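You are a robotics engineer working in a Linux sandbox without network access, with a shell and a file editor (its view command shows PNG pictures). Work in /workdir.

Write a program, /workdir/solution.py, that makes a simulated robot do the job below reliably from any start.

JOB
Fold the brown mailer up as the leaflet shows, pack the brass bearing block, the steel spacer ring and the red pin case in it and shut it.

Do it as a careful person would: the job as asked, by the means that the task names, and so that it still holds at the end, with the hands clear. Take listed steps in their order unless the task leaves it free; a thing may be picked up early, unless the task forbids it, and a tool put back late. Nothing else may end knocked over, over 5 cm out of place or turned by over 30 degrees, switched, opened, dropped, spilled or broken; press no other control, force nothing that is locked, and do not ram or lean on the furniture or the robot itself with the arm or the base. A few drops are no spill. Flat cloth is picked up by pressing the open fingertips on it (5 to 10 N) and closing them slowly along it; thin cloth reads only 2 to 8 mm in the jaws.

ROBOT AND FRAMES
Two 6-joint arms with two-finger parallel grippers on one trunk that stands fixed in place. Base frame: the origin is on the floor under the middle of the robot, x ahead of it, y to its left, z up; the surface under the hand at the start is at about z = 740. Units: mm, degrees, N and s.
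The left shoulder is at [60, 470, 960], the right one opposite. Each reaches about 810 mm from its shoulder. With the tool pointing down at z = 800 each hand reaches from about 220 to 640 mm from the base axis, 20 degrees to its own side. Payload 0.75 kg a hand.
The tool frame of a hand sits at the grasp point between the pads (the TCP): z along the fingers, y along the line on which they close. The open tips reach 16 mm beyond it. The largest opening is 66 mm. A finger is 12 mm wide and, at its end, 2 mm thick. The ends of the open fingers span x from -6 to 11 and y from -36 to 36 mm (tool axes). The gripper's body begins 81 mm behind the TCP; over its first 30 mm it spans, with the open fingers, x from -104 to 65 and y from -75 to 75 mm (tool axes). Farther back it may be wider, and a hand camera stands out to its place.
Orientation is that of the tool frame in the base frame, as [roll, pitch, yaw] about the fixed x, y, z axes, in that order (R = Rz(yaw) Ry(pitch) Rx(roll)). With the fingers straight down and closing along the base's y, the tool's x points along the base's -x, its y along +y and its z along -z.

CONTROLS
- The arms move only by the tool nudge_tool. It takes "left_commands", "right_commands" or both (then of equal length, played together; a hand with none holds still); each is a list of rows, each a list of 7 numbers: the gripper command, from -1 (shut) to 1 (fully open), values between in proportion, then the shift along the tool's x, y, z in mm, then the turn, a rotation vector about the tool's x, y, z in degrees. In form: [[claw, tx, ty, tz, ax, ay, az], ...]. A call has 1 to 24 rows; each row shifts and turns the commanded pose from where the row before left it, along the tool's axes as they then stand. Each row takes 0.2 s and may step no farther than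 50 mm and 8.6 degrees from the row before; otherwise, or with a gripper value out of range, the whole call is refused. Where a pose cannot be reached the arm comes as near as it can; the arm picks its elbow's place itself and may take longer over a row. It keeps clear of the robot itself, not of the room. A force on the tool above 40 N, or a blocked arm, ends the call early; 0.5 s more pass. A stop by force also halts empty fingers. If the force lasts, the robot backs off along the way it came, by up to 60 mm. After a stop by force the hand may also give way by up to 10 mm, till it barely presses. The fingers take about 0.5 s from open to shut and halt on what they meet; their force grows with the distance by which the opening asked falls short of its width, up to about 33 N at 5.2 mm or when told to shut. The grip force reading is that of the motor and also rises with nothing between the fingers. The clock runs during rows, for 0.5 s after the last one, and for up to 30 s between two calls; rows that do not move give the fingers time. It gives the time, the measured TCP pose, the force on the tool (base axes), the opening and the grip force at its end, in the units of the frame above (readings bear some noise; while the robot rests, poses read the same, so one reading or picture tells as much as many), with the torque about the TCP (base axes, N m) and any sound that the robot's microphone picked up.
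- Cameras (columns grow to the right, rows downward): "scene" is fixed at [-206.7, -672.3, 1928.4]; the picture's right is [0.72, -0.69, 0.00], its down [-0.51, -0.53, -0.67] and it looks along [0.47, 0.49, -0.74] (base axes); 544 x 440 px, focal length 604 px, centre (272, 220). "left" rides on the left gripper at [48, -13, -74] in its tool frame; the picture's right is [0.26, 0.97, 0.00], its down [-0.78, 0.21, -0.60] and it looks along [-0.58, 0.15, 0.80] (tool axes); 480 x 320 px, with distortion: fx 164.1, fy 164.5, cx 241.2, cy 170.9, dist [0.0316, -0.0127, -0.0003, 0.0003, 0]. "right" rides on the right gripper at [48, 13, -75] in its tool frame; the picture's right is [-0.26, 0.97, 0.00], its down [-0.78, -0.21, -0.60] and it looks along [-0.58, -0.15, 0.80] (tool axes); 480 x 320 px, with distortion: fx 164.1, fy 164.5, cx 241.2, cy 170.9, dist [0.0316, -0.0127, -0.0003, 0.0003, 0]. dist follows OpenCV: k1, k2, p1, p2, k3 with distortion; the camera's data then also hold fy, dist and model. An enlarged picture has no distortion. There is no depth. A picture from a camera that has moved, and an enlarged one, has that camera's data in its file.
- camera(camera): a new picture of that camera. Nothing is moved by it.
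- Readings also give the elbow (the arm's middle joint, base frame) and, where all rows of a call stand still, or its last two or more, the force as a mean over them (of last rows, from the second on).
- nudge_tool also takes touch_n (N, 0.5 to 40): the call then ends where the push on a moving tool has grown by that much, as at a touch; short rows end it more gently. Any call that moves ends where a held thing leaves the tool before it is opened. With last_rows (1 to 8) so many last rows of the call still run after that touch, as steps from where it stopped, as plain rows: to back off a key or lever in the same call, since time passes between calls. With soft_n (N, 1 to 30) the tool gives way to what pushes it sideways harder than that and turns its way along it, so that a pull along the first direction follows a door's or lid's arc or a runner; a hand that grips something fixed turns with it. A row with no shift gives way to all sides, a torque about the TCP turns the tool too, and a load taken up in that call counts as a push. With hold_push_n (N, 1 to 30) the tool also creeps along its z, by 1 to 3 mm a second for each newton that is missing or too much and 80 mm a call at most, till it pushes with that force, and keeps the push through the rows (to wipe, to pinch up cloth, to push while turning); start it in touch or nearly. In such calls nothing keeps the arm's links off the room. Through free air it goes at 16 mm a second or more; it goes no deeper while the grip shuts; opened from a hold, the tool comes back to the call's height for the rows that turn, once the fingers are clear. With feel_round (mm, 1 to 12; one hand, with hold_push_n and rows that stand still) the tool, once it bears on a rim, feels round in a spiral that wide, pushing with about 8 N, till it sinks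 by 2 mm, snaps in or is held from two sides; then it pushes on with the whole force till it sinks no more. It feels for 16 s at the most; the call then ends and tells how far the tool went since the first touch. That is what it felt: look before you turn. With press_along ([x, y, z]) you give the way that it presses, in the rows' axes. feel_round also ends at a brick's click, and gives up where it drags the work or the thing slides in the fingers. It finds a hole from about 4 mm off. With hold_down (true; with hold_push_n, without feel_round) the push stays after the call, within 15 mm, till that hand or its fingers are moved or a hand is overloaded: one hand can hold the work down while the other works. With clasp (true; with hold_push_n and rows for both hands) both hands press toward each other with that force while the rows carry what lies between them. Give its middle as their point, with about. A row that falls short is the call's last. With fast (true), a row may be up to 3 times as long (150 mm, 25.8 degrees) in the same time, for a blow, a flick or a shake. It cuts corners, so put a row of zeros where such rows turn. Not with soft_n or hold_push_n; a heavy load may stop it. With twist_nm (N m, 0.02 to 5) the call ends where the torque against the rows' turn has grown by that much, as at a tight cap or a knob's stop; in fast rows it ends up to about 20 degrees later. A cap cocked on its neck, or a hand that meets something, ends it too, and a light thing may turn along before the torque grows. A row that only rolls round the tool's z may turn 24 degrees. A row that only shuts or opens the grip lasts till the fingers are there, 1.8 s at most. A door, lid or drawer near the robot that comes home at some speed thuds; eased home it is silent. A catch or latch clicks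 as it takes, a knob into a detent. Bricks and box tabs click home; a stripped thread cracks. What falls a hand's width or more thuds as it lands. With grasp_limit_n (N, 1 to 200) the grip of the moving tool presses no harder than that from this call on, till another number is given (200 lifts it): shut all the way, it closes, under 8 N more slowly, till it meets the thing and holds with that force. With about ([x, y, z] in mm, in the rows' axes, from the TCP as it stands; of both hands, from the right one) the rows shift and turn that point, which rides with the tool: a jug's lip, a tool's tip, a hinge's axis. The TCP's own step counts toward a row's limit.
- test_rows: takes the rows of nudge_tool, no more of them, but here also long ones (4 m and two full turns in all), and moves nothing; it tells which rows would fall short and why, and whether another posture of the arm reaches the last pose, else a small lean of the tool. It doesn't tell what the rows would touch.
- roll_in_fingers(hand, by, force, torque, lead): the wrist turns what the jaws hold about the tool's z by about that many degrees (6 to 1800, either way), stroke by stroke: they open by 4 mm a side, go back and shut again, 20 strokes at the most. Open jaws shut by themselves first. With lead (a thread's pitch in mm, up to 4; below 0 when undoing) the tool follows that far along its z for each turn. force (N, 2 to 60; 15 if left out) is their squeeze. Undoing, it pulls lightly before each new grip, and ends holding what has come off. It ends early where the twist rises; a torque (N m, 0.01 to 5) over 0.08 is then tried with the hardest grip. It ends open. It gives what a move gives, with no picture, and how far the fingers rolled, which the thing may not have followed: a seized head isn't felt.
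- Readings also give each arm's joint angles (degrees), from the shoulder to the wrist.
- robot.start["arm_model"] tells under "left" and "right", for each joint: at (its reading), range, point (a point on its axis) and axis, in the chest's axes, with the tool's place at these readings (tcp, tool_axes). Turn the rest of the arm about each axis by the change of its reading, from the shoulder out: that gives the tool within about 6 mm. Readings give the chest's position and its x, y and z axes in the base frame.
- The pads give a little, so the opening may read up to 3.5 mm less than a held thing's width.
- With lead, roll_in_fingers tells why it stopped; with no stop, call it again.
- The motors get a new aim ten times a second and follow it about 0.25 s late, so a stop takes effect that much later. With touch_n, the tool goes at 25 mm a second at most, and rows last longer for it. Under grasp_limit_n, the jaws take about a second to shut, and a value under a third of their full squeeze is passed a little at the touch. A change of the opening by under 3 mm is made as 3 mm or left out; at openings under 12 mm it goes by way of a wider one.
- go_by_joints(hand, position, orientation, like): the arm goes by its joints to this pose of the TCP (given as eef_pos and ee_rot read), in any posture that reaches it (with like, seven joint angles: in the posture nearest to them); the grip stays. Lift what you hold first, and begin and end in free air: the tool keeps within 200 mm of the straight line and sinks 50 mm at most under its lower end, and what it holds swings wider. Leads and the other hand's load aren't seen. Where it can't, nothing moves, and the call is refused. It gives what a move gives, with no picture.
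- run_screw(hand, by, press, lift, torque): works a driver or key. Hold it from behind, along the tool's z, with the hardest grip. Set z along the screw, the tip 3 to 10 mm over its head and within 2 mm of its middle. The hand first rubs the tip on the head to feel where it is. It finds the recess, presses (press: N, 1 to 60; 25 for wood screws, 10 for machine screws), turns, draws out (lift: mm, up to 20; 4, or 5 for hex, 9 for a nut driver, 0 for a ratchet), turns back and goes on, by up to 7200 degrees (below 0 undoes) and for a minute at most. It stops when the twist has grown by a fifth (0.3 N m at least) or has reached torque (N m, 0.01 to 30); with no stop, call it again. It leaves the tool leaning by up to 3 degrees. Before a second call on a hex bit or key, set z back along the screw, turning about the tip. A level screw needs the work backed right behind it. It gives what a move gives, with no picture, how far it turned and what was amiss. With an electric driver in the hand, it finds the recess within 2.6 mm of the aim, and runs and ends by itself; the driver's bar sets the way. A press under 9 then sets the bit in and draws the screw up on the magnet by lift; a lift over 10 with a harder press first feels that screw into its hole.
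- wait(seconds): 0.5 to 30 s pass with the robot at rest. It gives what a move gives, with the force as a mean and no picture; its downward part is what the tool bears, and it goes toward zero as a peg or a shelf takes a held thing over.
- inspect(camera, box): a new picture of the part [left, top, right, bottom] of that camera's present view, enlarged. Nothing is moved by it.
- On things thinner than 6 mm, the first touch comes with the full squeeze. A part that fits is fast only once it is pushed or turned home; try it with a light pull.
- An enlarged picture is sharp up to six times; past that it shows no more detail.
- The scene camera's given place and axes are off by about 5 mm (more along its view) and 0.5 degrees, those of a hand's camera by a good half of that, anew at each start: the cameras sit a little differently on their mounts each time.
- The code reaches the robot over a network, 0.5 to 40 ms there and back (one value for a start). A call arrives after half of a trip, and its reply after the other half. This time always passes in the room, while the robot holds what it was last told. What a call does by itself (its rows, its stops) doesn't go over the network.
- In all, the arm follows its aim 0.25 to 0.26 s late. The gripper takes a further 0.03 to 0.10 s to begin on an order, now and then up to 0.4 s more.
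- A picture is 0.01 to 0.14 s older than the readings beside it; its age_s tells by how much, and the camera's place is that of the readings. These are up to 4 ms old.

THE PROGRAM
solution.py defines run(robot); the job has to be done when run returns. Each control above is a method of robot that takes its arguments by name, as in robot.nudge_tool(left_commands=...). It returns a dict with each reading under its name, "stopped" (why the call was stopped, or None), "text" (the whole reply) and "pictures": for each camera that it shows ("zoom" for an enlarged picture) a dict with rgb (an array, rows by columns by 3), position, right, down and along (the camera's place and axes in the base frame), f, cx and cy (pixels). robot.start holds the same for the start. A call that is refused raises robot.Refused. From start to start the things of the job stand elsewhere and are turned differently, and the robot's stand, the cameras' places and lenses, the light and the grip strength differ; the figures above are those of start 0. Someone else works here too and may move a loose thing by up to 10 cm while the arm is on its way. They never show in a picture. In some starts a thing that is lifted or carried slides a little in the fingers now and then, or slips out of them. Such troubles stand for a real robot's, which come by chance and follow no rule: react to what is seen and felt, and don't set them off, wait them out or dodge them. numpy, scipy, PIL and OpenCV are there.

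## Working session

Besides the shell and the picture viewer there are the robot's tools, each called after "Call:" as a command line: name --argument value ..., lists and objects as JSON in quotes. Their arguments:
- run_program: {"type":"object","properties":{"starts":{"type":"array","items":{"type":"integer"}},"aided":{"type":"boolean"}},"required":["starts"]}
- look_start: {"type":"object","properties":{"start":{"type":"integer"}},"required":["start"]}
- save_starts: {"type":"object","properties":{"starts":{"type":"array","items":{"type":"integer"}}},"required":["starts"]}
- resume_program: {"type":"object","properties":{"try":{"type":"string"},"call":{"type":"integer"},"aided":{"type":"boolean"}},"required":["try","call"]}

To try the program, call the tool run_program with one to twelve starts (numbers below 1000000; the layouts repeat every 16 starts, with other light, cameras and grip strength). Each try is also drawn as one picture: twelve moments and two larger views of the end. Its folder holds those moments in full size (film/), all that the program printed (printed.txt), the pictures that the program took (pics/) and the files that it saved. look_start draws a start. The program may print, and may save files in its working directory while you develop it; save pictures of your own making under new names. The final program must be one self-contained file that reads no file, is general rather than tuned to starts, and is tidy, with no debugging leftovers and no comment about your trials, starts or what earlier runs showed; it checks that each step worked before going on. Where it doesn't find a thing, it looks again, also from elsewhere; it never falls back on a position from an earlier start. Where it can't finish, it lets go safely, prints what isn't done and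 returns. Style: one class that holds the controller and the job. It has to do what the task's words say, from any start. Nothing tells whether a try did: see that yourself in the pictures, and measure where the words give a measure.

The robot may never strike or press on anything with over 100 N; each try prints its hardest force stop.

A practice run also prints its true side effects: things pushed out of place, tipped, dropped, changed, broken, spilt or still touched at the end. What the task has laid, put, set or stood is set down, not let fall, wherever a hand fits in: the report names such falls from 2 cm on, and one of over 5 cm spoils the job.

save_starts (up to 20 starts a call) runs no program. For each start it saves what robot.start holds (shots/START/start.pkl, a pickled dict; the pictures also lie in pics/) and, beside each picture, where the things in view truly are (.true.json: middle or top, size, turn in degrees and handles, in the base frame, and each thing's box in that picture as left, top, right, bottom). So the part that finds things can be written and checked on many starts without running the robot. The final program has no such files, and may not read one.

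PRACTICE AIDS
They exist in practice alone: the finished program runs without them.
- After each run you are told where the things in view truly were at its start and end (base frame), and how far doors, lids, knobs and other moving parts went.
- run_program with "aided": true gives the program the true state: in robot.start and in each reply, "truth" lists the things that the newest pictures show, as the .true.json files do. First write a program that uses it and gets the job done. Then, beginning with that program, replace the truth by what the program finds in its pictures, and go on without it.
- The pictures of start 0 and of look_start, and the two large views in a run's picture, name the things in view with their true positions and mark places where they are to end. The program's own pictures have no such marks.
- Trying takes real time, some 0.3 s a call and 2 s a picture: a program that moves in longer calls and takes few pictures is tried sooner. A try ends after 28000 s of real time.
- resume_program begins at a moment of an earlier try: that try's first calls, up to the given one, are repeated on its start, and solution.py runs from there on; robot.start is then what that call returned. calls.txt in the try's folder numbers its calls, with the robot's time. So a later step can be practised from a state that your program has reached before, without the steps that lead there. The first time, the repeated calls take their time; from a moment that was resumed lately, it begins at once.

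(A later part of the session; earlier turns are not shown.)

```bash
cd /workdir && sed -n 260,440p src/d_job.py
```

```text
        self.peek('scene'); self.show('held', *HANDS)
        self.move({"left": [on_arc(120, 54, 60), on_arc(90, 54, 55), on_arc(62, 58, 55), on_arc(55, 130, 70)]}, mm=16)
        self.withdraw("right", 130)
        self.shape["front"] = 80
        self.look(front=8, back=4)
        self.require("front", 66)

    def on_front(self, hand, angle, radius=54):
        """The pose in which a hand pinches the front wall from above, with the wall at an angle."""
        return self.pose(hand, (-66.5 - radius, 52, CARD / 2), 152, 0, 90, self.box @ folded("front", angle))

    def clamp_front(self, hand, angle=85, **place):
        """Pinch the front wall, draw the mailer to a place, and bear down on it to steady it for the other hand."""
        self.reach({hand: self.on_front(hand, self.shape["front"], 150)}, 40)
        self.move({hand: self.on_front(hand, self.shape["front"])}, mm=20)
        self.move({}, {hand: 0}, rest=4, grasp_limit_n=20)
        self.shape.update(place)
        self.move({hand: self.on_front(hand, angle)}, mm=12, degrees=3)
        self.move({hand: self.aim[hand]}, pushes={hand: -9 * Z})
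        self.shape["front"] = angle
        self.show('clamp', hand)

    def clamp_lid(self, hand):
        """Pinch the lid and bear down on it, to steady the mailer and its back wall."""
        self.pinch_lid(hand)
        angles = np.linspace(self.shape["back"], 95, 4)
        self.move({hand: [self.on_lid(hand, angle) for angle in angles]}, pushes={hand: [-6 * way(0, angle) for angle in angles]}, mm=10)
        self.show('lid', hand)

    def release(self, hand, opening, *path):
        """Open a hand before it eases off, and take it away."""
        bearing = self.push[hand] @ self.box[:3, :3]
        self.move({hand: [self.aim[hand]] * 3 + list(path)}, {hand: opening}, pushes={hand: [bearing] * 2 + [0 * Z] * (1 + len(path))})

    def unclamp_lid(self, hand):
        self.release(hand, 50, self.on_lid(hand, 87, 200))

    def unclamp(self, hand):
        self.release(hand, 32, self.shifted(hand, (-12, 0, 90)))

    def fold_ear(self, hand, end):
        """Bend an ear right round into the box and keep it there, so that it stays nearly square."""
        e = {"front": -1, "back": 1}[end]

        def on_arc(angle, radius=44, rise=0):
            point = carry(folded(f"left {end} ear", self.shape[end] + 3, angle), (79 * e, 104.8 + radius, -5)) + rise * Z
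            share = np.clip(angle / 143, 0, 1)
            return self.pose(hand, point, 90 - e * (18 - 30 * share), 44, 35 * share - 132)

        self.reach({hand: on_arc(-10, 120, 60)}, 0)
        self.move({hand: [on_arc(-15, 85), on_arc(-22, 48)]})
        self.move({hand: [on_arc(angle) for angle in (10, 40, 70, 100, 125, 141 - 5 * e)]}, mm=12)
        self.show(end + ' ear', hand)
        self.call("wait", seconds=6)
        self.move({hand: [on_arc(120), on_arc(85), on_arc(55, 60), on_arc(25, 110, 50)]})
        self.shape[f"{hand} {end} ear"] = 78

    def fold_ears(self, hand):
        ears = {f"{hand} {end} ear": 10 for end in ("front", "back")}
        self.clamp_front(OTHER[hand], x=450, y=0, yaw=0)
        self.glance(hand, front=4)
        for end in ("front", "back"):
            if self.shape[f"{hand} {end} ear"] < 65:
                self.fold_ear(hand, end)
        self.unclamp(OTHER[hand])
        self.look(front=5, back=5, **ears)
        for ear in ears:
            self.require(ear, 65)

    def side_pose(self, hand, y, z, elevation, finger, x=-10):
        """A pose for work on a side wall, leaning away from the lid, with the outer (1) or inner (-1) fingertip at a point."""
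        lean = turn(Y, -20 * min(1, elevation / 90), np.array([x, 0, z]))
        pose = self.pose(hand, (x, y, z), 90, elevation, 90, self.box @ lean)
        return pose @ frame(origin=finger * np.sign(pose[:3, 1] @ self.box[:3, :3] @ way(270, 90 - elevation, SIDE[hand])) * Y)

    def raise_side(self, hand):
        """While the other hand tips the mailer up, get a finger under a side flap, and stand that up against the ears."""
        def on_arc(angle, radius):
            return self.side_pose(hand, *carry(folded("left outer", angle), (0, 108.3 + radius, -1))[1:], 38, 34)

        other = OTHER[hand]
        level = self.aim[other]
        self.reach({hand: self.side_pose(hand, 285, 30, 38, 34)}, 66)
        self.glance(hand)
        self.move({other: self.box @ turn(Y, 9, 68 * X) @ np.linalg.inv(self.box) @ level}, mm=12, degrees=3)
        self.peek('scene'); self.show('tipped', *HANDS)
        self.move({hand: [self.side_pose(hand, y, z, 38, 34) for y, z in ((272, 5), (244, 4.5))]}, mm=10)
        self.move({other: [level, level]}, pushes={other: [0 * Z, -9 * Z]}, mm=12, degrees=3)
        self.peek('scene'); self.show('lowered', *HANDS)
        self.move({hand: self.side_pose(hand, 226, 4.5, 38, 34)}, mm=10)
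        self.show('scoop', hand)
        self.move({hand: [on_arc(angle, 118) for angle in (20, 40, 60, 80, 100)]}, mm=16)
        self.show('up', hand)
        self.call("wait", seconds=3)
        self.move({hand: [on_arc(75, 118), on_arc(50, 120), on_arc(30, 130), on_arc(25, 195)]})
        self.shape[hand + " outer"] = 48
        self.glance(hand, **{hand + " outer": 10, hand + " top": 8})
        self.require(hand + " outer", 30)

    def bend_side(self, hand):
        """Push the side flap up again and bend its inner wall level across the ears."""
        def on_inner(outer, fold, radius, elevation, off=2):
            point = carry(folded("left inner", outer, min(fold, 90), max(fold - 90, 0)), (0, 188.1 + radius, -off))
            return self.side_pose(hand, *point[1:], elevation, -34)

        outer, fold = self.shape[hand + " outer"], self.shape[hand + " top"] + self.shape[hand + " inner"]
        self.move({hand: [on_inner(outer, fold, 110, 50, 25), on_inner(outer, fold, 35, 50, 22)]}, {hand: 66})
        self.move({hand: [on_inner((outer + 92) / 2, fold, 30, 52), on_inner(92, fold + 10, 26, 60),
                          on_inner(92, 50, 23, 72), on_inner(92, 80, 22, 84)]}, mm=14)
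        self.shape.update({hand + " outer": 90, hand + " top": 42, hand + " inner": 38, hand + " front ear": 90, hand + " back ear": 90})
        self.peek('scene'); self.show('flat', hand)

    def close_side(self, hand):
        """Roll the inner wall down with one finger while the other backs the outer wall, and work its tabs into their slots.

        With the double wall squeezed, tilting the hand inward draws the inner wall down.
        """
        roll = ((83, 70, 84, 50), (84, 60, 84, 42), (85, 48, 86, 35), (87, 36, 93, 31), (93, 27, 101, 27))
        self.move({hand: [self.side_pose(hand, y, z, elevation, -opening / 2) for y, z, elevation, opening in roll]},
                  {hand: [step[3] for step in roll]}, mm=5, grasp_limit_n=200)
        self.peek('scene'); self.show('rolled', hand)
        self.move({hand: self.side_pose(hand, 108, 27, 102, 0)}, {hand: 0}, mm=2, rest=4)
        self.peek('scene'); self.show('squeezed', hand)
        for _ in range(4):
            if self.clicks:
                break
            self.move({hand: self.side_pose(hand, 104, 27, 86, 0)}, degrees=3)
            self.peek('scene'); self.show('back', hand)
            self.move({hand: [self.side_pose(hand, 107, 27, 99, 0), self.side_pose(hand, 113, 27, 108, 0)]},
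                      pushes={hand: -5 * Z}, degrees=2)
            self.peek('scene'); self.show('sheared', hand)
        if not self.clicks:
            raise Trouble(f"the {hand} tabs did not click home")
        self.move({}, {hand: 45}, rest=1)
        self.move({hand: [self.side_pose(hand, 105, 40, 92, 0), self.side_pose(hand, 105, 110, 88, 0)]})
        self.shape.update({f"{hand} {name}": 90 for name in ("outer", "top", "inner", "front ear", "back ear")}, front=88, back=90)

    def clamp_side(self, hand):
        """Pinch a finished side wall and bear down on it."""
        self.reach({hand: self.side_pose(hand, 105, 110, 88, 0)}, 45)
        self.move({hand: self.side_pose(hand, 105, 40, 90, 0)})
        self.move({}, {hand: 0}, rest=3, grasp_limit_n=200)
        self.move({hand: self.where(hand)}, pushes={hand: -10 * Z})

    def fold_side(self, hand):
        """Make a double side wall, with the other hand steadying the mailer."""
        other = OTHER[hand]
        first = self.shape[other + " outer"] < 80
        self.clamp_front(other, 92, x=450, y=0, yaw=0)
        if self.shape[hand + " outer"] < 30:
            self.clicks = 0
            self.raise_side(hand)
        else:
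            self.glance(hand)
        self.bend_side(hand)
        self.unclamp(other)
        self.retire(other)
        self.glance(other, back=5, front=4)
        (self.clamp_lid if first else self.clamp_side)(other)
        self.close_side(hand)
        self.retire(hand)
        if first:
            self.unclamp_lid(other)
        else:
            self.move({other: self.aim[other]})
            self.release(other, 40, self.shifted(other, 80 * Z))
        self.look(front=4, back=4, **{hand + " outer": 4})
        self.require(hand + " outer", 82)

    def seat_sides(self):
        """Press both side walls down, so that their tabs go all the way in."""
        def poses(y, z):
            return {hand: self.pose(hand, (-10, y, z), 90, 35, 90) for hand in HANDS}

        self.reach(poses(100, 105), 0)
        self.move(poses(100, 79), mm=8)
        self.move(poses(100, 76), pushes=dict.fromkeys(HANDS, -12 * Z), rest=2)
        self.peek('scene'); self.show('seat', *HANDS)
        self.move({hand: [poses(100, 78)[hand], poses(110, 115)[hand]] for hand in HANDS})
        self.look(front=3, back=3, lid=4)
```

```bash
cd /workdir && cat src/e_pack.py src/f_lid.py src/g_work.py
```

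```text
    # --------------------------------------------------------------- packing

    def on_item(self, place, lean, tilt=0, height=0):
        """The pose that grips an item at a place; the wrist leans back along the item and tilts to its side."""
        x, y, yaw = place
        return (frame(rotation(yaw * Z), (x, y, TABLE + 5 + height)) @ turn(X, tilt) @ turn(Y, -lean)
                @ frame(np.diag([1.0, -1, -1])))

    def reaches(self, hand, *poses):
        """Whether the arm reaches poses with some room left in its joints."""
        try:
            found = np.array([self.posture(hand, pose) for pose in poses])
        except Trouble:
            return False
        low, high = self.arm[hand]["range"].T
        return np.minimum(found - low, high - found).min() > 5 and found[:, 4].min() > 15 and np.ptp(found, axis=0).max() < 60

    def choose_grip(self, hand, name):
        """The reachable way of gripping an item that is nearest to the one for packing: its turn, lean and tilt."""
        x, y, yaw = self.items[name]
        turns = range(0, 360, 20) if name == RING else (0, 180)
        ways = [(spin, lean, tilt) for spin in turns for lean in (LEAN, 0, -16, 30, -30, 37, -37)
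                for tilt in ((0,) if name == RING else (0, 10, -10, 20, -20))]
        for spin, lean, tilt in sorted(ways, key=lambda w: abs(w[1] - LEAN) / 2 + abs(w[1]) / 3 + 5 * abs(w[2]) - cos(yaw + w[0] + 50 * SIDE[hand])):
            if self.reaches(hand, *(self.on_item((x, y, yaw + spin), lean, tilt, height) for height in (0, HOVER))):
                return spin, lean, tilt
        raise Trouble(f"the {name} is out of reach")

    def find(self, name, hand=None):
        """Look for an item with a hand that is near it, then from more and more other places."""
        for rise in (0, 80) if hand else ():
            self.let_go(hand, height=rise)
            if self.spot(name, self.view(hand)):
                return
        self.retire(*HANDS)
        if self.spot(name, *self.table_views()) or self.spot(name, *self.overlook()):
            return
        for stance in (((450, 330, 1000), 90, 80, 90), ((340, 90, 1000), 120, 70, 60), ((330, 330, 980), 90, 75, 180)):
            for hand in HANDS:
                self.swing(hand, self.pose(hand, *stance, np.eye(4)))
                found = self.spot(name, self.view(hand))
                self.swing(hand, self.standby(hand))
                if found:
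                    return
        raise Trouble(f"the {name} is not to be seen")

    def nearest_hand(self, name):
        return "left" if self.items[name][1] > self.shape["y"] else "right"

    def pick(self, hand, name):
        """Take an item up, looking at it on the way down; gives the grip's lean and tilt."""
        def seen(plan):
            """The item's place, turned as the plan, if it still lies near that."""
            self.find(name, hand)
            x, y, yaw = self.items[name]
            place = np.array([x, y, plan[2] + (name != RING) * ((yaw - plan[2] + 90) % 180 - 90)])
            if np.abs(place - plan).max() < 22 and self.aim[hand][2, 3] < TABLE + HOVER + 20:
                return place

        for _ in range(6):
            spin, lean, tilt = self.choose_grip(hand, name)
            place = self.items[name] + (0, 0, spin)
            self.travel({hand: self.on_item(place, lean, tilt, HOVER + 50)}, {hand: 66})
            for height in (HOVER, 24):
                self.move({hand: self.on_item(place, lean, tilt, height)})
                place = seen(place)
                if place is None:
                    break
            else:
                self.move({hand: self.on_item(place, lean, tilt, 22)})
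                self.settle(hand, within=1.5)
                self.move({hand: self.on_item(place, lean, tilt, 0.6 * abs(tilt))}, mm=12)
                self.show('down', hand)
                if (self.where(hand) - self.aim[hand])[2, 3] < 7:
                    self.move({}, {hand: 0}, rest=3, grasp_limit_n=200)
                    if self.holds(hand):
                        self.load = name
                        self.move({hand: self.on_item(place, lean, tilt, 22)}, mm=16)
                        return lean, tilt
                    self.move({}, {hand: 66}, rest=1)
                self.let_go(hand, height=HOVER)
                self.find(name, hand)
            if self.aim[hand][2, 3] < TABLE + HOVER + 40:
                self.let_go(hand, height=50)
        raise Trouble(f"the {name} could not be picked up")

    def holds(self, hand):
        return self.now[hand + "_grip_width"] > 11

    def put(self, hand, place, lean, tilt, floor, opening, above):
        """Set the carried item down and leave it."""
        self.move({hand: self.on_item(place, lean, tilt, floor + 12)}, mm=24)
        self.move({hand: self.on_item(place, lean, tilt, floor - 1 + 0.3 * abs(tilt))}, mm=6)
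        self.show('set', hand)
        self.items[self.load], self.load = np.array(place, float), None
        self.move({}, {hand: opening}, rest=1)
        self.move({hand: self.on_item(place, lean, tilt, above)})

    def park(self, hand, lean, tilt):
        """Set the carried item down at the table's side, turned so that it can be packed from there."""
        name = self.load
        others = [self.items[other][:2] for other in ITEMS if other != name]
        spots = [np.array([x, SIDE[hand] * 435]) for x in (470, 380, 550, 320)]
        spot = max(spots, key=lambda spot: min(120, *(np.linalg.norm(spot - other) for other in others)))
        place = min(([*spot, flip - 40 * SIDE[hand]] for flip in (0, 180)),
                    key=lambda place: abs(self.posture(hand, self.on_item(place, lean, tilt, 22))[5] - self.goal[hand][5]))
        self.travel({hand: self.on_item(place, lean, tilt, 32)})
        self.put(hand, place, lean, tilt, 0, 66, HOVER)
        self.find(name, hand)
        self.let_go(hand, height=50)

    def set_aside(self, name):
        """See to it that an item lies clear of the room which the folding needs."""
        hand = self.nearest_hand(name)
        if abs(self.items[name][1]) < 395:
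            self.park(hand, *self.pick(hand, name))
            self.travel({hand: self.standby(hand)})
        if abs(self.items[name][1]) < 395:
            raise Trouble(f"the {name} is still in the way")

    def is_packed(self, name):
        return (np.abs(carry(np.linalg.inv(self.box), (*self.items[name][:2], 0))[:2]) < (62, 97)).all()

    def pack(self, name, x, y):
        """Put an item on the mailer's floor."""
        def over(x, y, height):
            return self.on_item([*carry(self.box, (x, y, 0))[:2], self.shape["yaw"]], LEAN, 0, height)

        if self.is_packed(name):
            return
        hand = self.nearest_hand(name)
        s = SIDE[hand]
        grip = self.pick(hand, name)
        if grip != (LEAN, 0):
            self.park(hand, *grip)
            self.pick(hand, name)
        self.move({hand: self.shifted(hand, s * Y * max(0, 340 - s * (self.aim[hand][1, 3] - self.shape["y"])))})
        self.travel({hand: over(x - 10, 330 * s, 30)})
        self.move({hand: [over(x - 14, 250 * s, 40), over(x - 14, 180 * s, 96), over(x - 14, y, 96), over(x, y, 96)]})
        self.settle(hand, within=2)
        self.show('over', hand)
        self.put(hand, [*carry(self.box, (x, y, 0))[:2], self.shape["yaw"]], LEAN, 0, CARD, ITEMS[name][1] + 9, 100)
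        self.move({}, {hand: 66}, rest=1)
        seen = self.spot(name, self.view(hand))
        self.move({hand: [over(x - 14, y, 110), over(x - 14, 300 * s, 110)]}, mm=42)
        self.retire(hand)
        if not seen:
            self.find(name)
        if not self.is_packed(name):
            raise Trouble(f"the {name} is not in the mailer")

    # -------------------------------------------------------------------- lid

    def on_tuck(self, hand, angle, y=72):
        """The pose in which a hand pinches the tuck from the side, with the tuck at an angle."""
        bent = folded("tuck", self.shape["back"], self.shape["lid"], angle)
        return self.pose(hand, (308, y, CARD / 2), 90, 0, -90, self.box @ bent)

    def bend_tuck(self, hand):
        """Crease the tuck, no farther than square: what is left of its spring will keep the lid shut."""
        self.reach({hand: self.on_tuck(hand, self.shape["tuck"], 180)}, 40)
        self.move({hand: self.on_tuck(hand, self.shape["tuck"])}, mm=24)
        self.move({}, {hand: 0}, rest=3, grasp_limit_n=200)
        self.peek('scene'); self.show('pinch', hand)
        self.move({hand: [self.on_tuck(hand, angle) for angle in np.linspace(self.shape["tuck"], 108, 6)]}, rest=5)
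        self.peek('scene'); self.show('bent', hand)
        self.move({hand: [self.on_tuck(hand, angle) for angle in (90, 70, 52)]})
        self.move({}, {hand: 40}, rest=1)
        self.move({hand: self.on_tuck(hand, 52, 180)})
        self.shape["tuck"] = 50
        self.look(lid=5, tuck=10)
        self.require("tuck", 30)

    def bend_wing(self, hand):
        """Crease a wing: pinch it from above and turn the hand about the crease."""
        def pinch(angle, back=0):
            bent = folded(hand + " wing", self.shape["back"], self.shape["lid"], angle)
            return self.pose(hand, (226, 144, CARD / 2), 35, 0, 90, self.box @ bent) @ frame(origin=-back * Z)

        start = self.shape[hand + " wing"]
        self.reach({hand: pinch(start, 55)}, 36)
        self.move({hand: pinch(start)}, mm=20)
        self.move({}, {hand: 0}, rest=3, grasp_limit_n=200)
        self.peek('scene'); self.show('pinch', hand)
        self.move({hand: [pinch(angle) for angle in np.linspace(start, 110, 8)]}, degrees=5, rest=10)
        self.peek('scene'); self.show('bent', hand)
        self.move({hand: [pinch(angle) for angle in (95, 75, 56)]}, degrees=5)
        self.move({}, {hand: 30}, rest=1)
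        self.move({hand: pinch(56, 60)})
        self.shape[hand + " wing"] = 55
        self.look(lid=4, **{hand + " wing": 10})
        self.require(hand + " wing", 35)

    def enter_wings(self):
        """Push both wings past square with one finger of each hand, and lower the lid with the other till they are inside."""
        def pose(hand, lid, x, y, z, tilt, opening):
            rear = self.pose(hand, (x, y, z), 80, -tilt, -90, self.box @ folded("lid", self.shape["back"], lid))
            return rear @ frame(origin=opening / 2 * np.sign(rear[:3, 1] @ self.box[:3, :3] @ (-1, 0, -1)) * Y)

        def follow(*steps):
            self.move({hand: [pose(hand, *step) for step in steps] for hand in HANDS},
                      dict.fromkeys(HANDS, [step[-1] for step in steps]), mm=11)

        lid = self.shape["lid"]
        self.reach({hand: pose(hand, lid, 232, 194, -37, 0, 60) for hand in HANDS}, 60)
        follow((lid, 232, 147, -39, 0, 60), (lid, 232, 124, -25, 0, 60), (lid, 232, 99, -15, 0, 58), (lid, 232, 78, -2, 0, 43))
        self.peek('scene'); self.show('wings', *HANDS)
        follow(*[(angle, 232, 78, 0, 0, 42) for angle in np.linspace(lid, 48, 5)[1:]])
        self.peek('scene'); self.show('down', *HANDS)
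        follow((51, 238, 78, 0, 20, 42), (55, 244, 80, 0, 38, 42), (63, 244, 80, 0, 38, 42), (71, 244, 80, 0, 38, 42))
        self.peek('scene'); self.show('down', *HANDS)
        self.snap()
        self.call("wait", seconds=4)
        follow((55, 244, 80, 0, 38, 42), (40, 244, 84, 0, 38, 42), (35, 244, 150, -40, 38, 42))
        self.shape.update({"lid": 38, "left wing": 88, "right wing": 88})
        self.look(lid=16, tuck=8, **{hand + " wing": 6 for hand in HANDS})
        self.require("lid", 30)
        for hand in HANDS:
            self.require(hand + " wing", 78)

    def shut_lid(self):
        """With one hand bearing on a side wall, let the other steer the tuck behind the front wall and press the lid home."""
        def fingers(point, finger, elevation, opening):
            pose = self.pose("left", point, 180, elevation, -90)
            return pose @ frame(origin=finger * opening / 2 * np.sign(pose[2, 1]) * Y)

        def on_tuck(lid, tuck, radius, elevation, opening):
            return fingers(carry(folded("tuck", 90, lid, tuck), (268.8 + radius, 15, -1)), 1, elevation, opening)

        def on_top(lid, elevation=64, opening=66, off=1):
            return fingers(carry(folded("lid", 90, lid), (240, 15, -off)), -1, elevation, opening)

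        def steer(pose, *steps, mm=7, push=0):
            self.move({"left": [pose(*step) for step in steps]}, {"left": [step[-1] for step in steps]}, {"left": push * X}, mm=mm)
            self.peek('scene'); self.show('tuck', *HANDS)
            self.snap(150)
            if (self.where("left") - self.aim["left"])[2, 3] > 16:
                raise Trouble("the tuck has landed on the front wall")

        lid = self.shape["lid"] - 2
        self.reach({"left": frame(origin=20 * Z) @ on_tuck(lid, 25, 48, 62, 66)}, 66)
        self.hold("right", -66, 101, 30, force=6, above=20, height=75, azimuth=100)
        self.peek('scene'); self.show('hold', 'right')
        steer(on_tuck, (lid, 30, 48, 64, 66), (lid, 62, 49, 68, 66), ((lid + 44) / 2, 78, 50, 70, 66), (45, 95, 52, 68, 66), (46, 114, 52, 64, 60))
        self.glance("right")
        steer(on_tuck, (46, 117, 52, 64, 60), (53, 117, 47, 57, 52), (60, 116, 43, 50, 48), (68, 112, 36, 46, 46), push=2)
        steer(on_top, (73, 56, 46), (77, 66, 54), mm=3)
        self.withdraw("right", 60)
        steer(on_top, (83, 66, 62), (90, 64, 66), mm=5)
        self.move({"left": on_top(91)}, pushes={"left": -5 * Z})
        self.peek('scene'); self.show('press', 'left')
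        self.call("wait", seconds=10)
        self.move({"left": [on_top(90), on_top(90, off=70)]})
        self.shape.update(lid=88, tuck=92)
        self.look(lid=30, tuck=10)
        self.require("lid", 85)

    # -------------------------------------------------------------- whole job

    def centre_blank(self):
        for _ in range(4):
            self.look()
            if max(abs(self.shape["x"] - 285), abs(self.shape["y"]) / 2, 2 * abs(self.shape["yaw"])) < 9:
                return
            self.slide(285, 0, 0)
        raise Trouble("the blank does not slide into place")

    def back_off(self):
        """Set down what is carried, let go of the mailer and take the hands away."""
        self.load = None
        for hand in HANDS:
            width = self.now[hand + "_grip_width"]
            if width > 1.5 and self.grip[hand] == 0:
                self.release(hand, min(66, width + 25))
            if np.linalg.norm((self.aim[hand] - self.standby(hand))[:3, 3]) > 60:
                self.withdraw(hand, 90)
        self.retire(*HANDS)

    def work(self):
        """Go through the steps; after a trouble, back off, look at everything again and repeat the step."""
        steps = self.steps()
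        for number, (what, step, *arguments) in enumerate(steps):
            if self.skip(number): continue
            for attempt in range(ATTEMPTS):
                try:
                    if attempt:
                        self.back_off()
                        if number:
                            self.look(**self.free_hinges())
                    step(*arguments)
                    break
                except (Trouble, self.robot.Refused) as trouble:
                    print(f"Could not {what}: {trouble}")
                    self.debug(number)
            else:
                print("Not done:", ", ".join(what for what, *_ in steps[number:]))
                try:
                    self.back_off()
                except (Trouble, self.robot.Refused) as trouble:
                    print(f"Could not take the hands away: {trouble}")
                return
            self.mark(number)
        print("The mailer is folded, packed and shut.")

    def steps(self):
        """The job's steps in their order: what each does, its method and that method's arguments."""
        return ([("find the things", self.survey)]
                + [(f"set the {name} aside", self.set_aside, name) for name in ITEMS]
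                + [("centre the blank", self.centre_blank), ("raise the back wall", self.raise_back),
                   ("raise the front wall", self.raise_front)]
                + [(f"fold the {hand} ears in", self.fold_ears, hand) for hand in HANDS[::-1]]
                + [(f"fold the {hand} side wall", self.fold_side, hand) for hand in HANDS]
                + [("seat the side walls", self.seat_sides)]
                + [(f"pack the {name}", self.pack, name, *place) for name, place in PLACES.items()]
                + [("bend the tuck", self.bend_tuck, "left")]
                + [(f"bend the {hand} wing", self.bend_wing, hand) for hand in HANDS]
                + [("put the wings in", self.enter_wings), ("shut the lid", self.shut_lid)])
```

```bash
cd /workdir && cat src/wrap.py dev/all.py dev/x6.py dev/syn.py build.py final.py sm.sh ed.py rs2.py
```

```text
import pickle, sys, traceback
np.set_printoptions(precision=1,suppress=True,linewidth=250)
_LOG=open('log.txt','w') if not REPLICA else sys.stdout
def print(*a):
    _LOG.write(' '.join(str(x) for x in a)+'\n'); _LOG.flush()
TRUE={'front wall':'front','back wall':'back','lid':'lid','tuck flap':'tuck'}
SHORT={'front':'F','back':'B','lid':'lid','tuck':'tk'}
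for _s in HANDS:
    for _n,_m,_k in (('outer wall','outer','O'),('wall top','top','T'),('inner wall','inner','I'),('front ear','front ear','fe'),('back ear','back ear','be'),('lid wing','wing','w')):
        TRUE[_s+' '+_n]=_s+' '+_m; SHORT[_s+' '+_m]=_s[0]+_k
class Dev(Packer):
    VERB=1; clicks=0
    def __init__(s,robot):
        key=(round(robot.start.get('time',-1),1),)+tuple(np.round(robot.start.get('left_eef_pos',[0])))
        s.marks={}; s.views=[]
        if STATES:
            k=min(STATES,key=lambda k:np.abs(np.array(k[1:])-key[1:]).sum()+abs(k[0]-key[0])); s.__dict__.update(pickle.loads(STATES[k])); s.robot=robot; s.now=robot.start
            s.overview['rgb']=np.zeros(s.overview['rgb'],np.uint8)
            if 'push' not in s.__dict__: s.push={h:np.zeros(3) for h in HANDS}; s.strain={h:np.zeros(6) for h in HANDS}
        else:
            s.n=0; s.true={}; s.things={}; s.tch={}; s.tilt=0; s.miss=0; s.stage='start'; super().__init__(robot); s.note(robot.start)
    def note(s,r):
        for k,v in r.get('touched',{}).items():
            if '_fing' not in k[0] or k[1].startswith(('left_','right_')):
                if s.__dict__.setdefault('hits',{}).get(k,-9)<s.n-4: print('   HIT',s.n,s.caller(),k,round(v,1))
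                s.hits[k]=s.n
            else: s.tch[k]=max(v,s.tch.get(k,0))
        for t in r.get('truth') or []:
            n=t['name']
            if n=='brown mailer': s.true.update(x=t['centre'][0],y=t['centre'][1],yaw=(t['yaw']+90+180)%360-180); s.tilt=t['tilt']; s.lift=t['centre'][2]-741.4
            elif n.startswith('brown mailer ') and 'now' in t: s.true[TRUE[n[13:]]]=t['now']
            elif 'centre' in t:
                o=s.things.get(n); s.things[n]=t
                if o and n!=s.__dict__.get('load') and np.linalg.norm(np.subtract(o['centre'],t['centre']))>(12 if n in ITEMS else 2) and s.VERB: print('   MOVED',s.n,n[:5],o['centre'],t['centre'],t['yaw'],t['tilt'])
        if r.get('stopped'): print('STOPPED',r['stopped'][:150])
        if s.VERB>2 and 'left_eef_pos' in r: print('TEXT',{k:v for k,v in r.items() if not k.startswith(('left_','right_','truth','pictures','chest','text'))},r['text'][:r['text'].find('left_eef_pos')][:600])
        for k in r:
            if not k.startswith(('left_','right_','truth','pictures','chest','text','time','stopped','touched','arm_model','taken')) and 'times;' not in k and 'joints allow' not in k and 'stops so' not in k: print('   NOTE',s.n,k,str(r[k])[:150])
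    def caller(s): return '>'.join(f'{f.name}:{f.lineno}' for f in traceback.extract_stack()[:-3] if f.name not in ('<module>','run','runsim','experiment','move','call','note'))
    def note_miss(s,hand,miss): s.miss=max(s.miss,miss)
    def call(s,c,**a):
        r=super().call(c,**a); s.n+=1; s.note(r); return r
    def mark(s,name):
        if type(name) is int: s.done=name+1; name=str(name)
        s.call('wait',seconds=.5); s.stage=name
        if REPLICA: print('MARK',name,s.n); return
        d={k:v for k,v in s.__dict__.items() if k not in ('robot','marks','now','views')}; d['overview']=dict(d['overview'],rgb=d['overview']['rgb'].shape)
        s.marks[name]=(s.n,(round(s.now['time'],1),)+tuple(float(v) for v in np.round(s.now['left_eef_pos'])),pickle.dumps(d)); pickle.dump(s.marks,open('marks.pkl','wb')); print('MARK',name,s.n,'t',s.now['time'])
    def fmt(s,d,every=False):
        old=s.__dict__.setdefault('shown',{}); ks=[k for k in HINGES if abs(d.get(k,0)-(0 if every else old.get(k,0)))>1.5]; old.update({k:d.get(k,0) for k in ks})
        return ' '.join(f'{SHORT[k]}{d[k]:.0f}' for k in ks)
    def show(s,tag,*hands):
        o=f'{s.n:3d} {tag:9s}'; B=np.linalg.inv(s.box)
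        for h in hands:
            p=carry(B,s.where(h)[:3,3]); o+=f" {h[0]}{p.round().astype(int)} e{p-carry(B,s.aim[h][:3,3])} f{np.round(B[:3,:3]@s.now[h+'_contact_force']).astype(int)} g{s.now[h+'_grip_width']:.0f}".replace('  ',' ').replace('[ ','[')
            if s.VERB>1: o+=f" q{s.read_angles(h).round().astype(int)}".replace('  ',' ').replace('  ',' ').replace('[ ','[')
        if 'x' in s.true:
            c=carry(B,[s.true['x'],s.true['y'],0]); o+=f" box({c[0]:.0f},{c[1]:.0f},{s.true['yaw']-s.shape['yaw']:.0f})"+(f' tilt{s.tilt:.0f}' if s.tilt>1.5 else '')+' '+s.fmt(s.true,tag=='all')
        if s.miss>1: o+=f' MISS{s.miss:.0f}'
        if s.tch and s.VERB>1: o+='\n        '+' '.join(f"{k[0][0]}{k[0][k[0].find('_'):]}>{k[1]}:{v:.1f}" for k,v in s.tch.items())
        s.tch={}; s.miss=0; print(o)
    def snap(s,half=200,at=(0,0,40)):
        if not REPLICA: s.view('scene',carry(s.box,at),half)
    def peek(s,*cams):
        if not REPLICA:
            for c in cams: s.call('camera',camera=c)
    def misfit(s,*a): s.mf=super().misfit(*a); return s.mf
    def fit_mailer(s,views,**k):
        s.mf=9; r=super().fit_mailer(views,**k); d=dict(zip({'x':0,'y':0,'yaw':0}|k,s.doubt))
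        print(f'{s.n:3d} fit {s.mf:.2f}',' '.join(f"{SHORT.get(n,n)} {s.shape[n]:.0f}({s.shape[n]-s.true.get(n,np.nan):+.0f}"+(f"~{d[n]:.0f})" if d[n]>1.5 else ")") for n in d))
        if not r or s.mf>0.12: pickle.dump(dict(views=[dict(camera=v['camera'],lens=v['lens'],rgb=v['rgb'],eye=s.eye(v),cast=s.cast[v['camera']]) for v in views],shape=s.shape,true=s.true),open(f'fit{s.n:03d}.pkl','wb'))
        return r
    def true_item(s,n): t=s.things[n]; return np.array([*t['centre'][:2],t['yaw']],float)
    def keep(s,view,tag):
        s.kept=s.__dict__.get('kept',0)+1
        pickle.dump(dict(tag=tag,camera=view['camera'],lens=view['lens'],rgb=view['rgb'],eye=s.eye(view),cast=s.cast[view['camera']],things=s.things,true=s.true),open(f'view{s.n:03d}.pkl','wb'))
    def spot(s,name,*views):
        if REPLICA: s.items[name]=s.true_item(name); return True
        r=super().spot(name,*views); t=s.things.get(name)
        if not r:
            for v in views[-1:]: s.keep(v,name)
        if t and (not r or np.abs((s.items[name]-s.true_item(name))[:2]).max()>9 or t['tilt']>5): print('   spot',s.n,name[:5],r,s.items.get(name),t['centre'],t['yaw'],t['tilt'])
        return r
    def skip(s,k): return k<s.__dict__.get('done',0) or k>s.last or (REPLICA and k==0)
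    def debug(s,k):
        e=sys.exc_info()[1]; print('TROUBLE',k,'@',[f'{f.name}:{f.lineno}' for f in traceback.extract_tb(e.__traceback__)][1:4]); s.peek('scene'); s.show('all',*HANDS); s.snap()
    def chain_steps(s,last=99,tries=3):
        global ATTEMPTS
        ATTEMPTS=tries; s.last=last; s.work()
        s.peek('scene'); s.show('all'); print('END',*[(n[:5],carry(np.linalg.inv(s.box),s.things[n]['centre']).round().tolist(),s.things[n]['tilt']) for n in ITEMS if n in s.things])
    if REPLICA:
        def survey(s):
            s.shape.update(s.true); s.items={n:s.true_item(n) for n in ITEMS}
            for h in HANDS: s.swing(h,s.standby(h))
        def view(s,*a): pass
        def glance(s,*a,**k): s.shape.update(s.true); return {n:.1 for n in s.shape}
        def look(s,*a,**k):
            s.retire(*HANDS); s.shape.update(s.true); return {n:.1 for n in s.shape}
def run(robot):
    b=Dev(robot)
    try: experiment(b)
    except Exception: print(traceback.format_exc()[-900:])
    print('time',b.now['time'])
    return b if REPLICA else None
def experiment(b): b.chain_steps()
def experiment(b):
    b.require=lambda *a:None; b.glance=lambda *a,**k:None; b.shape['back']=78
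    b.VERB=2; b.raise_front()
def experiment(b):
    b.require=lambda *a:None; b.show=lambda *a:None; b.mark=lambda *a:None
    keep=dict(b.shape)
    b.glance=lambda *a,**k:None; b.look=lambda *a,**k:b.retire(*HANDS)
    for k,(what,step,*a) in enumerate(b.steps()):
        if k<6 or 'pack' in what: continue
        try: step(*a); print('ok',what)
        except Trouble as e: print('trouble',what,e); b.back_off()
import sys,pickle,glob
PARTS=sorted(glob.glob('src/[a-y]_*.py'))
def source(exp,states=None,replica=False):
    return ''.join(open(p).read() for p in PARTS)+f'\nSTATES={states!r}\nREPLICA={replica}\n'+open('src/wrap.py').read()+open(exp).read()
if __name__=='__main__':
    st={}
    for a in sys.argv[2:]:
        r,m=a.split(':')
        for d in sorted(glob.glob(f'runs/{r}*')):
            M=pickle.load(open(d+'/marks.pkl','rb'))
            if m in M: n,k,blob=M[m]; st[k]=blob; print(d[5:],'call',n)
    open('solution.py','w').write(source(sys.argv[1],st or None))
"""Build the clean solution from src/ (dev hooks stripped)."""
import glob,re,sys
s=''.join(open(p).read() for p in sorted(glob.glob('src/[a-y]_*.py')))
s=s.replace("    def note_miss(self, hand, miss):\n        pass\n\n","")
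s=re.sub(r"^ *(self\.(peek|show|snap|note_miss|debug|mark)\(.*|if self\.skip\(number\): continue)\n","",s,flags=re.M)
s=s.replace("angles, miss = self.solve(hand, self.aim[hand], self.goal[hand])","angles = self.solve(hand, self.aim[hand], self.goal[hand])[0]")
s=s.replace("x, self.doubt, count","x, _, count")
s+='''

def run(robot):
    Packer(robot).work()
'''
assert not re.search(r"self\.(peek|show|snap|note_miss|debug|mark|skip|doubt)\b",s)
compile(s,'solution.py','exec')
open(sys.argv[1] if len(sys.argv)>1 else 'solution.py','w').write(s)
print(len(s.splitlines()),'lines')
n=${1:-$(ls runs | sort | tail -1 | cut -c1-3)}
for d in runs/${n}_*; do echo "== $d last $(grep MARK $d/log.txt | tail -1)"; grep -E 'Could|mailer is|STOPPED|MOVED.*leaf|spot|Error|reach|MISS' $d/log.txt | grep -v 'short by 0.0' | cut -c1-${2:-130} | head -${3:-5}; done
def sub(p,a,b,n=1):
    s=open(p).read(); assert s.count(a)>=1,(p,a); open(p,'w').write(s.replace(a,b) if n==0 else s.replace(a,b,n))
def between(p,a,b,new):
    s=open(p).read(); i=s.index(a); j=s.index(b,i) if b else len(s); open(p,'w').write(s[:i]+new+s[j:])
A,B,C,D,P,L,G,W=('src/'+n for n in 'a_head.py b_arm.py c_see.py d_job.py e_pack.py f_lid.py g_work.py wrap.py'.split())
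"""dev: replica with saved stage states.  rs2.py exp.py [from-mark] [simparams] [filmparams]"""
import sys,time,warnings,pickle,os; warnings.filterwarnings('ignore')
from sim import *
from build import source
KEYS=('top','rest','latched','cmd','qc','gc','aim','gaim','off','ncall','t0')
def save(S,b,name):
    st=np.zeros(mujoco.mj_stateSize(S.m,mujoco.mjtState.mjSTATE_INTEGRATION)); mujoco.mj_getState(S.m,S.d,st,mujoco.mjtState.mjSTATE_INTEGRATION)
    os.makedirs('st',exist_ok=True)
    pickle.dump((st,{k:getattr(S,k) for k in KEYS},S.m.actuator_forcerange.copy(),{k:v for k,v in b.__dict__.items() if k not in('robot',)}),open(f'st/{name}.pkl','wb'))
def runsim(exp,mark='',start=0,seed=0,keep=True,**par):
    g={}; exec(compile(source(exp,None,True),'src','exec'),g); S=Sim(start,seed,**par); t=time.time()
    Dev=g['Dev']; b=Dev(S); m0=Dev.mark
    if mark:
        st,k,fr,d=pickle.load(open(f'st/{mark}.pkl','rb')); mujoco.mj_setState(S.m,S.d,st,mujoco.mjtState.mjSTATE_INTEGRATION); S.__dict__.update(k); S.m.actuator_forcerange[:]=fr; b.__dict__.update(d); S.crease(); mujoco.mj_forward(S.m,S.d)
    else: b.survey()
    def mk(s,n):
        m0(s,n)
        if keep: save(S,s,n)
    Dev.mark=mk
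    try: g['experiment'](b)
    except Exception:
        import traceback; print(traceback.format_exc()[-500:])
    print('sim',round(b.now['time']),'real',round(time.time()-t,1)); return S,b
if __name__=='__main__':
    a=sys.argv+['']*3
    kw=dict(at=(285,0,0),brk=.6)|eval('dict(%s)'%a[3]); fk=eval('dict(%s)'%a[4])
    S,b=runsim(a[1],a[2],**kw)
    if fk: S.film('pics/f.png',**fk)
```

```bash
cd /workdir && grep -h -A1 'out of reach' runs/058_*/log.txt | head -40 | cut -c1-260; cat runs/058_start19/log.txt | cut -c1-200 | head -70
```

```text
   NOTE 335 right hand out of reach, approached as far as the arm can row 1 (row 1: the arm can't take that pose from this posture; short by 0.0 mm and 3.0 degrees)
341 fit 0.05 x 454(-2) y -11(-3) yaw 1(-0) B 71(-0) F 87(+3)
--
   NOTE 384 left hand out of reach, approached as far as the arm can row 1 (row 1: the arm can't take that pose from this posture; short by 0.0 mm and 3.0 degrees)
390 fit 0.06 x 467(+2) y 186(-1) yaw -21(+0) B 87(-1) F 88(-1)
--
   NOTE 411 right hand out of reach, approached as far as the arm can row 3 (row 3: joint 2 at its end (1 is at the shoulder); short by 8.0 mm and 1.0 degrees)
412 back      r[-15 -131  92] e[-5.4 -27.4 65. ] f[0 -3 5] g0 box(-3,1,-0) rO67 MISS91
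--
   NOTE 423 right hand out of reach, approached as far as the arm can row 1 (row 1: joint 2 at its end (1 is at the shoulder); short by 15.0 mm and 1.0 degrees)
433 fit 0.06 x 468(+3) y 188(-1) yaw -21(+0) F 88(-1) B 88(-1) lid 1(+0) lw 10(-0) rT 2(-31~6) rI 4(+3~6)
--
   NOTE 446 left hand out of reach, approached as far as the arm can row 1 (row 1: the arm can't take that pose from this posture; short by 0.0 mm and 3.0 degrees)
452 fit 0.07 x 477(+2) y 189(-1) yaw -18(+0) B 88(-1) F 87(-3)
--
   NOTE 507 left hand out of reach, approached as far as the arm can row 1 (row 1: the arm can't take that pose from this posture; short by 0.0 mm and 3.0 degrees)
513 fit 0.07 x 469(+2) y 190(-1) yaw -22(-0) B 88(-0) F 88(-2)
--
   NOTE 546 right hand out of reach, approached as far as the arm can row 1 (row 1: joint 2 at its end (1 is at the shoulder); short by 25.0 mm and 2.0 degrees)
Could not take the hands away: the right arm fell short of its aim
--
   NOTE 379 left hand out of reach, approached as far as the arm can row 1 (row 1: the arm can't take that pose from this posture; short by 0.0 mm and 3.0 degrees)
385 fit 0.04 x 463(-1) y 189(-4) yaw -26(-0) B 87(-1) F 89(-1)
--
   NOTE 440 left hand out of reach, approached as far as the arm can row 1 (row 1: the arm can't take that pose from this posture; short by 0.0 mm and 4.0 degrees)
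446 fit 0.08 x 475(-1) y 192(-3) yaw -18(+0) B 88(-0) F 88(-2)
--
   NOTE 501 left hand out of reach, approached as far as the arm can row 1 (row 1: the arm can't take that pose from this posture; short by 0.0 mm and 4.0 degrees)
507 fit 0.07 x 464(-2) y 186(-3) yaw -22(-0) B 87(-1) F 89(+0)
--
   NOTE 280 left hand out of reach, approached as far as the arm can row 1 (row 1: the arm can't take that pose from this posture; short by 0.0 mm and 3.0 degrees)
288 fit 0.03 x 451(+1) y 11(+0) yaw -3(+1) F 86(+2) B 71(-1) rfe 79(-5~9) rbe 78(-0~2)
--
   NOTE 414 left hand out of reach, approached as far as the arm can row 1 (row 1: the arm can't take that pose from this posture; short by 0.0 mm and 3.0 degrees)
420 fit 0.07 x 463(+1) y 182(+1) yaw -22(+1) B 87(-1) F 89(-1)
--
   NOTE 241 left hand out of reach, approached as far as the arm can row 1 (row 1: the arm can't take that pose from this posture; short by 0.0 mm and 4.0 degrees)
249 fit 0.03 x 452(-3) y 5(+2) yaw -3(+0) F 85(+2) B 72(-1) rfe 83(+3~7) rbe 76(-0)
--
   NOTE 379 left hand out of reach, approached as far as the arm can row 1 (row 1: the arm can't take that pose from this posture; short by 0.0 mm and 3.0 degrees)
  8 fit 0.01 x 301(-1) y -67(+0) yaw 6(-0)
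   spot 23 red p True [663.5 303.8 142. ] [658.0, 313.0, 749.0] 143.0 0
MARK 0 24 t 20.9
 37 down      l[168 277  4] e[-0.4 4.3 -1.1] f[0 -1 4] g66 box(-1,3,1) 
 42 set       l[209 490  3] e[-5.2 3.8 -0.6] f[-8 1 11] g50 box(-1,3,1) 
MARK 1 50 t 55.5
 62 down      r[99 -233  3] e[-2.4 -2.1 -1.9] f[-3 0 4] g66 box(-1,3,1) 
 67 set       r[130 -384  2] e[-1.6 -4.2 -1.7] f[-5 1 3] g34 box(-1,3,1) 
MARK 2 74 t 80.4
 85 down      l[396 341  2] e[1.1 2.3 -3.1] f[-4 0 4] g66 box(-1,3,1) 
 90 set       l[59 501  3] e[-5.8 0.3 -1.4] f[-3 -1 4] g17 box(-1,3,1) 
MARK 3 98 t 114.6
104 fit 0.01 x 303(+1) y -70(-3) yaw 5(-1)
113 slid      l[148 111  0] e[4.6 -6.7 0.8] f[6 -8 4] g0 r[150 -126  -1] e[6.6 -7.7 0.3] f[-8 -12  4] g0 box(4,-6,2) 
122 fit 0.00 x 286(+2) y -1(-3) yaw -2(-1)
MARK 4 123 t 142.0
131 fit 0.00 x 287(+3) y -1(-3) yaw -2(-1)
139 edge      l[219 127  9] e[1.1 0.9 1.7] f[-5 15 0] g66 r[215 -4  3] e[-0.2 1.6 -1.6] f[4 -5 12] g0 box(-2,3,1) lw3
140 pried     l[215 105 47] e[-3.1 -11.1  6.3] f[-3 6 -2] g66 r[215 -4  3] e[0.1 1.6 -1.5] f[7 1 12] g0 box(-2,3,1) lw48
153 fit 0.00 x 286(+2) y -2(-3) yaw -2(-1) lw 21(-1)
155 28        l[196 91 96] e[10. 10.2 -3.4] f[10 0 -9] g66 r[-6 -85  5] e[2.9 1. 0.1] f[0 -3 19] g0 box(2,2,-1) B15 lid9
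157 pinch     l[33 80 149] e[-0.1 0.  3.7] f[4 -1 -4] g0 r[-7 -86  5] e[2.6 0.2 -0.6] f[-1 -1 18] g0 box(2,1,-2) B21
161 147       l[-58 81 82] e[-0.4 0.6 0.1] f[3 -1 3] g0 box(-175,2,-10) lid-1
171 fit 0.08 x 307(+19~2) y -7(-6) yaw -3(+1) B 32(+11) lid -1(+0~2)
Could not raise the back wall: the back panel stands at 32 degrees
TROUBLE 5 @ ['raise_back:907', 'require:769']
172 all       l[129 304 201] e[-1.  1.5 0.6] f[11 -1 0] g66 r[157 -257 202] e[2.1 -0.2 2.5] f[3 0 -3] g66 box(-19,5,-1) B21 lw49
184 fit 0.01 x 290(+2) y -3(-2) yaw -4(-0) F 2(+2) B 19(-2) lid 2(+3) lw 49(+0)
195 fit 0.01 x 290(+2) y -3(-2) yaw -4(-0) lw 48(+0)
197 28        l[192 90 99] e[5.5 9.1 -0.8] f[10 0 -9] g65 r[-9 -86  6] e[0.5 0.3 -0. ] f[-1 0 16] g0 box(3,1,-3) B52 lid2 lw51
199 pinch     l[40 85 151] e[6.4 4.6 6.1] f[4 0 -4] g0 r[-10 -87  5] e[-0.5 -0.7 -0.8] f[1 0 16] g0 box(0,0,-1) B101 lid5 lw49
203 147       l[-55 79 83] e[1.8 -0.6 1.1] f[2 -1 4] g0 box(-209,-9,-5) B47 lid1
213 fit 0.02 x 265(+9) y -17(+0) yaw -2(-2) B 46(-1) lid 5(+4)
Could not raise the back wall: the back panel stands at 46 degrees
TROUBLE 5 @ ['raise_back:907', 'require:769']
214 all       l[171 316 201] e[-1.3 1.7 0.8] f[11 -1 -1] g66 r[198 -245 203] e[2.1 0.4 2.8] f[4 0 -3] g66 box(-9,-1,2) B47 lw49
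226 fit 0.00 x 258(+2) y -20(-3) yaw -0(-0) F 3(+3~4) B 45(-1) lid 2(+2) lw 49(+0)
234 147       l[-58 80 84] e[-0.6 0.  2.3] f[2 -1 3] g0 box(-220,-33,-11) 
244 fit 0.19 x 301(+54) y -32(+9) yaw -19(-14) B 65(+18) lid -0(-1~2)
Could not raise the back wall: the back panel stands at 65 degrees
TROUBLE 5 @ ['raise_back:907', 'require:769']
245 all       l[35 355 201] e[0.2 1.4 1.4] f[10 2 -2] g66 r[218 -176 199] e[-1.2 -0.3 -0.8] f[-6 -3 0] g66 box(-48,-26,14) B47 lw49
Not done: raise the back wall, raise the front wall, fold the right ears in, fold the left ears in, fold the left side wall, fold the right side wall, seat the side walls, pack the steel spacer ring, 
252 all       box(-48,-26,14) B47 lw49
END ('steel', [-6.0, 500.0, 8.0], 0) ('brass', [298.0, -321.0, 8.0], 0) ('red p', [-149.0, 446.0, 9.0], 0)
time 357.5
```

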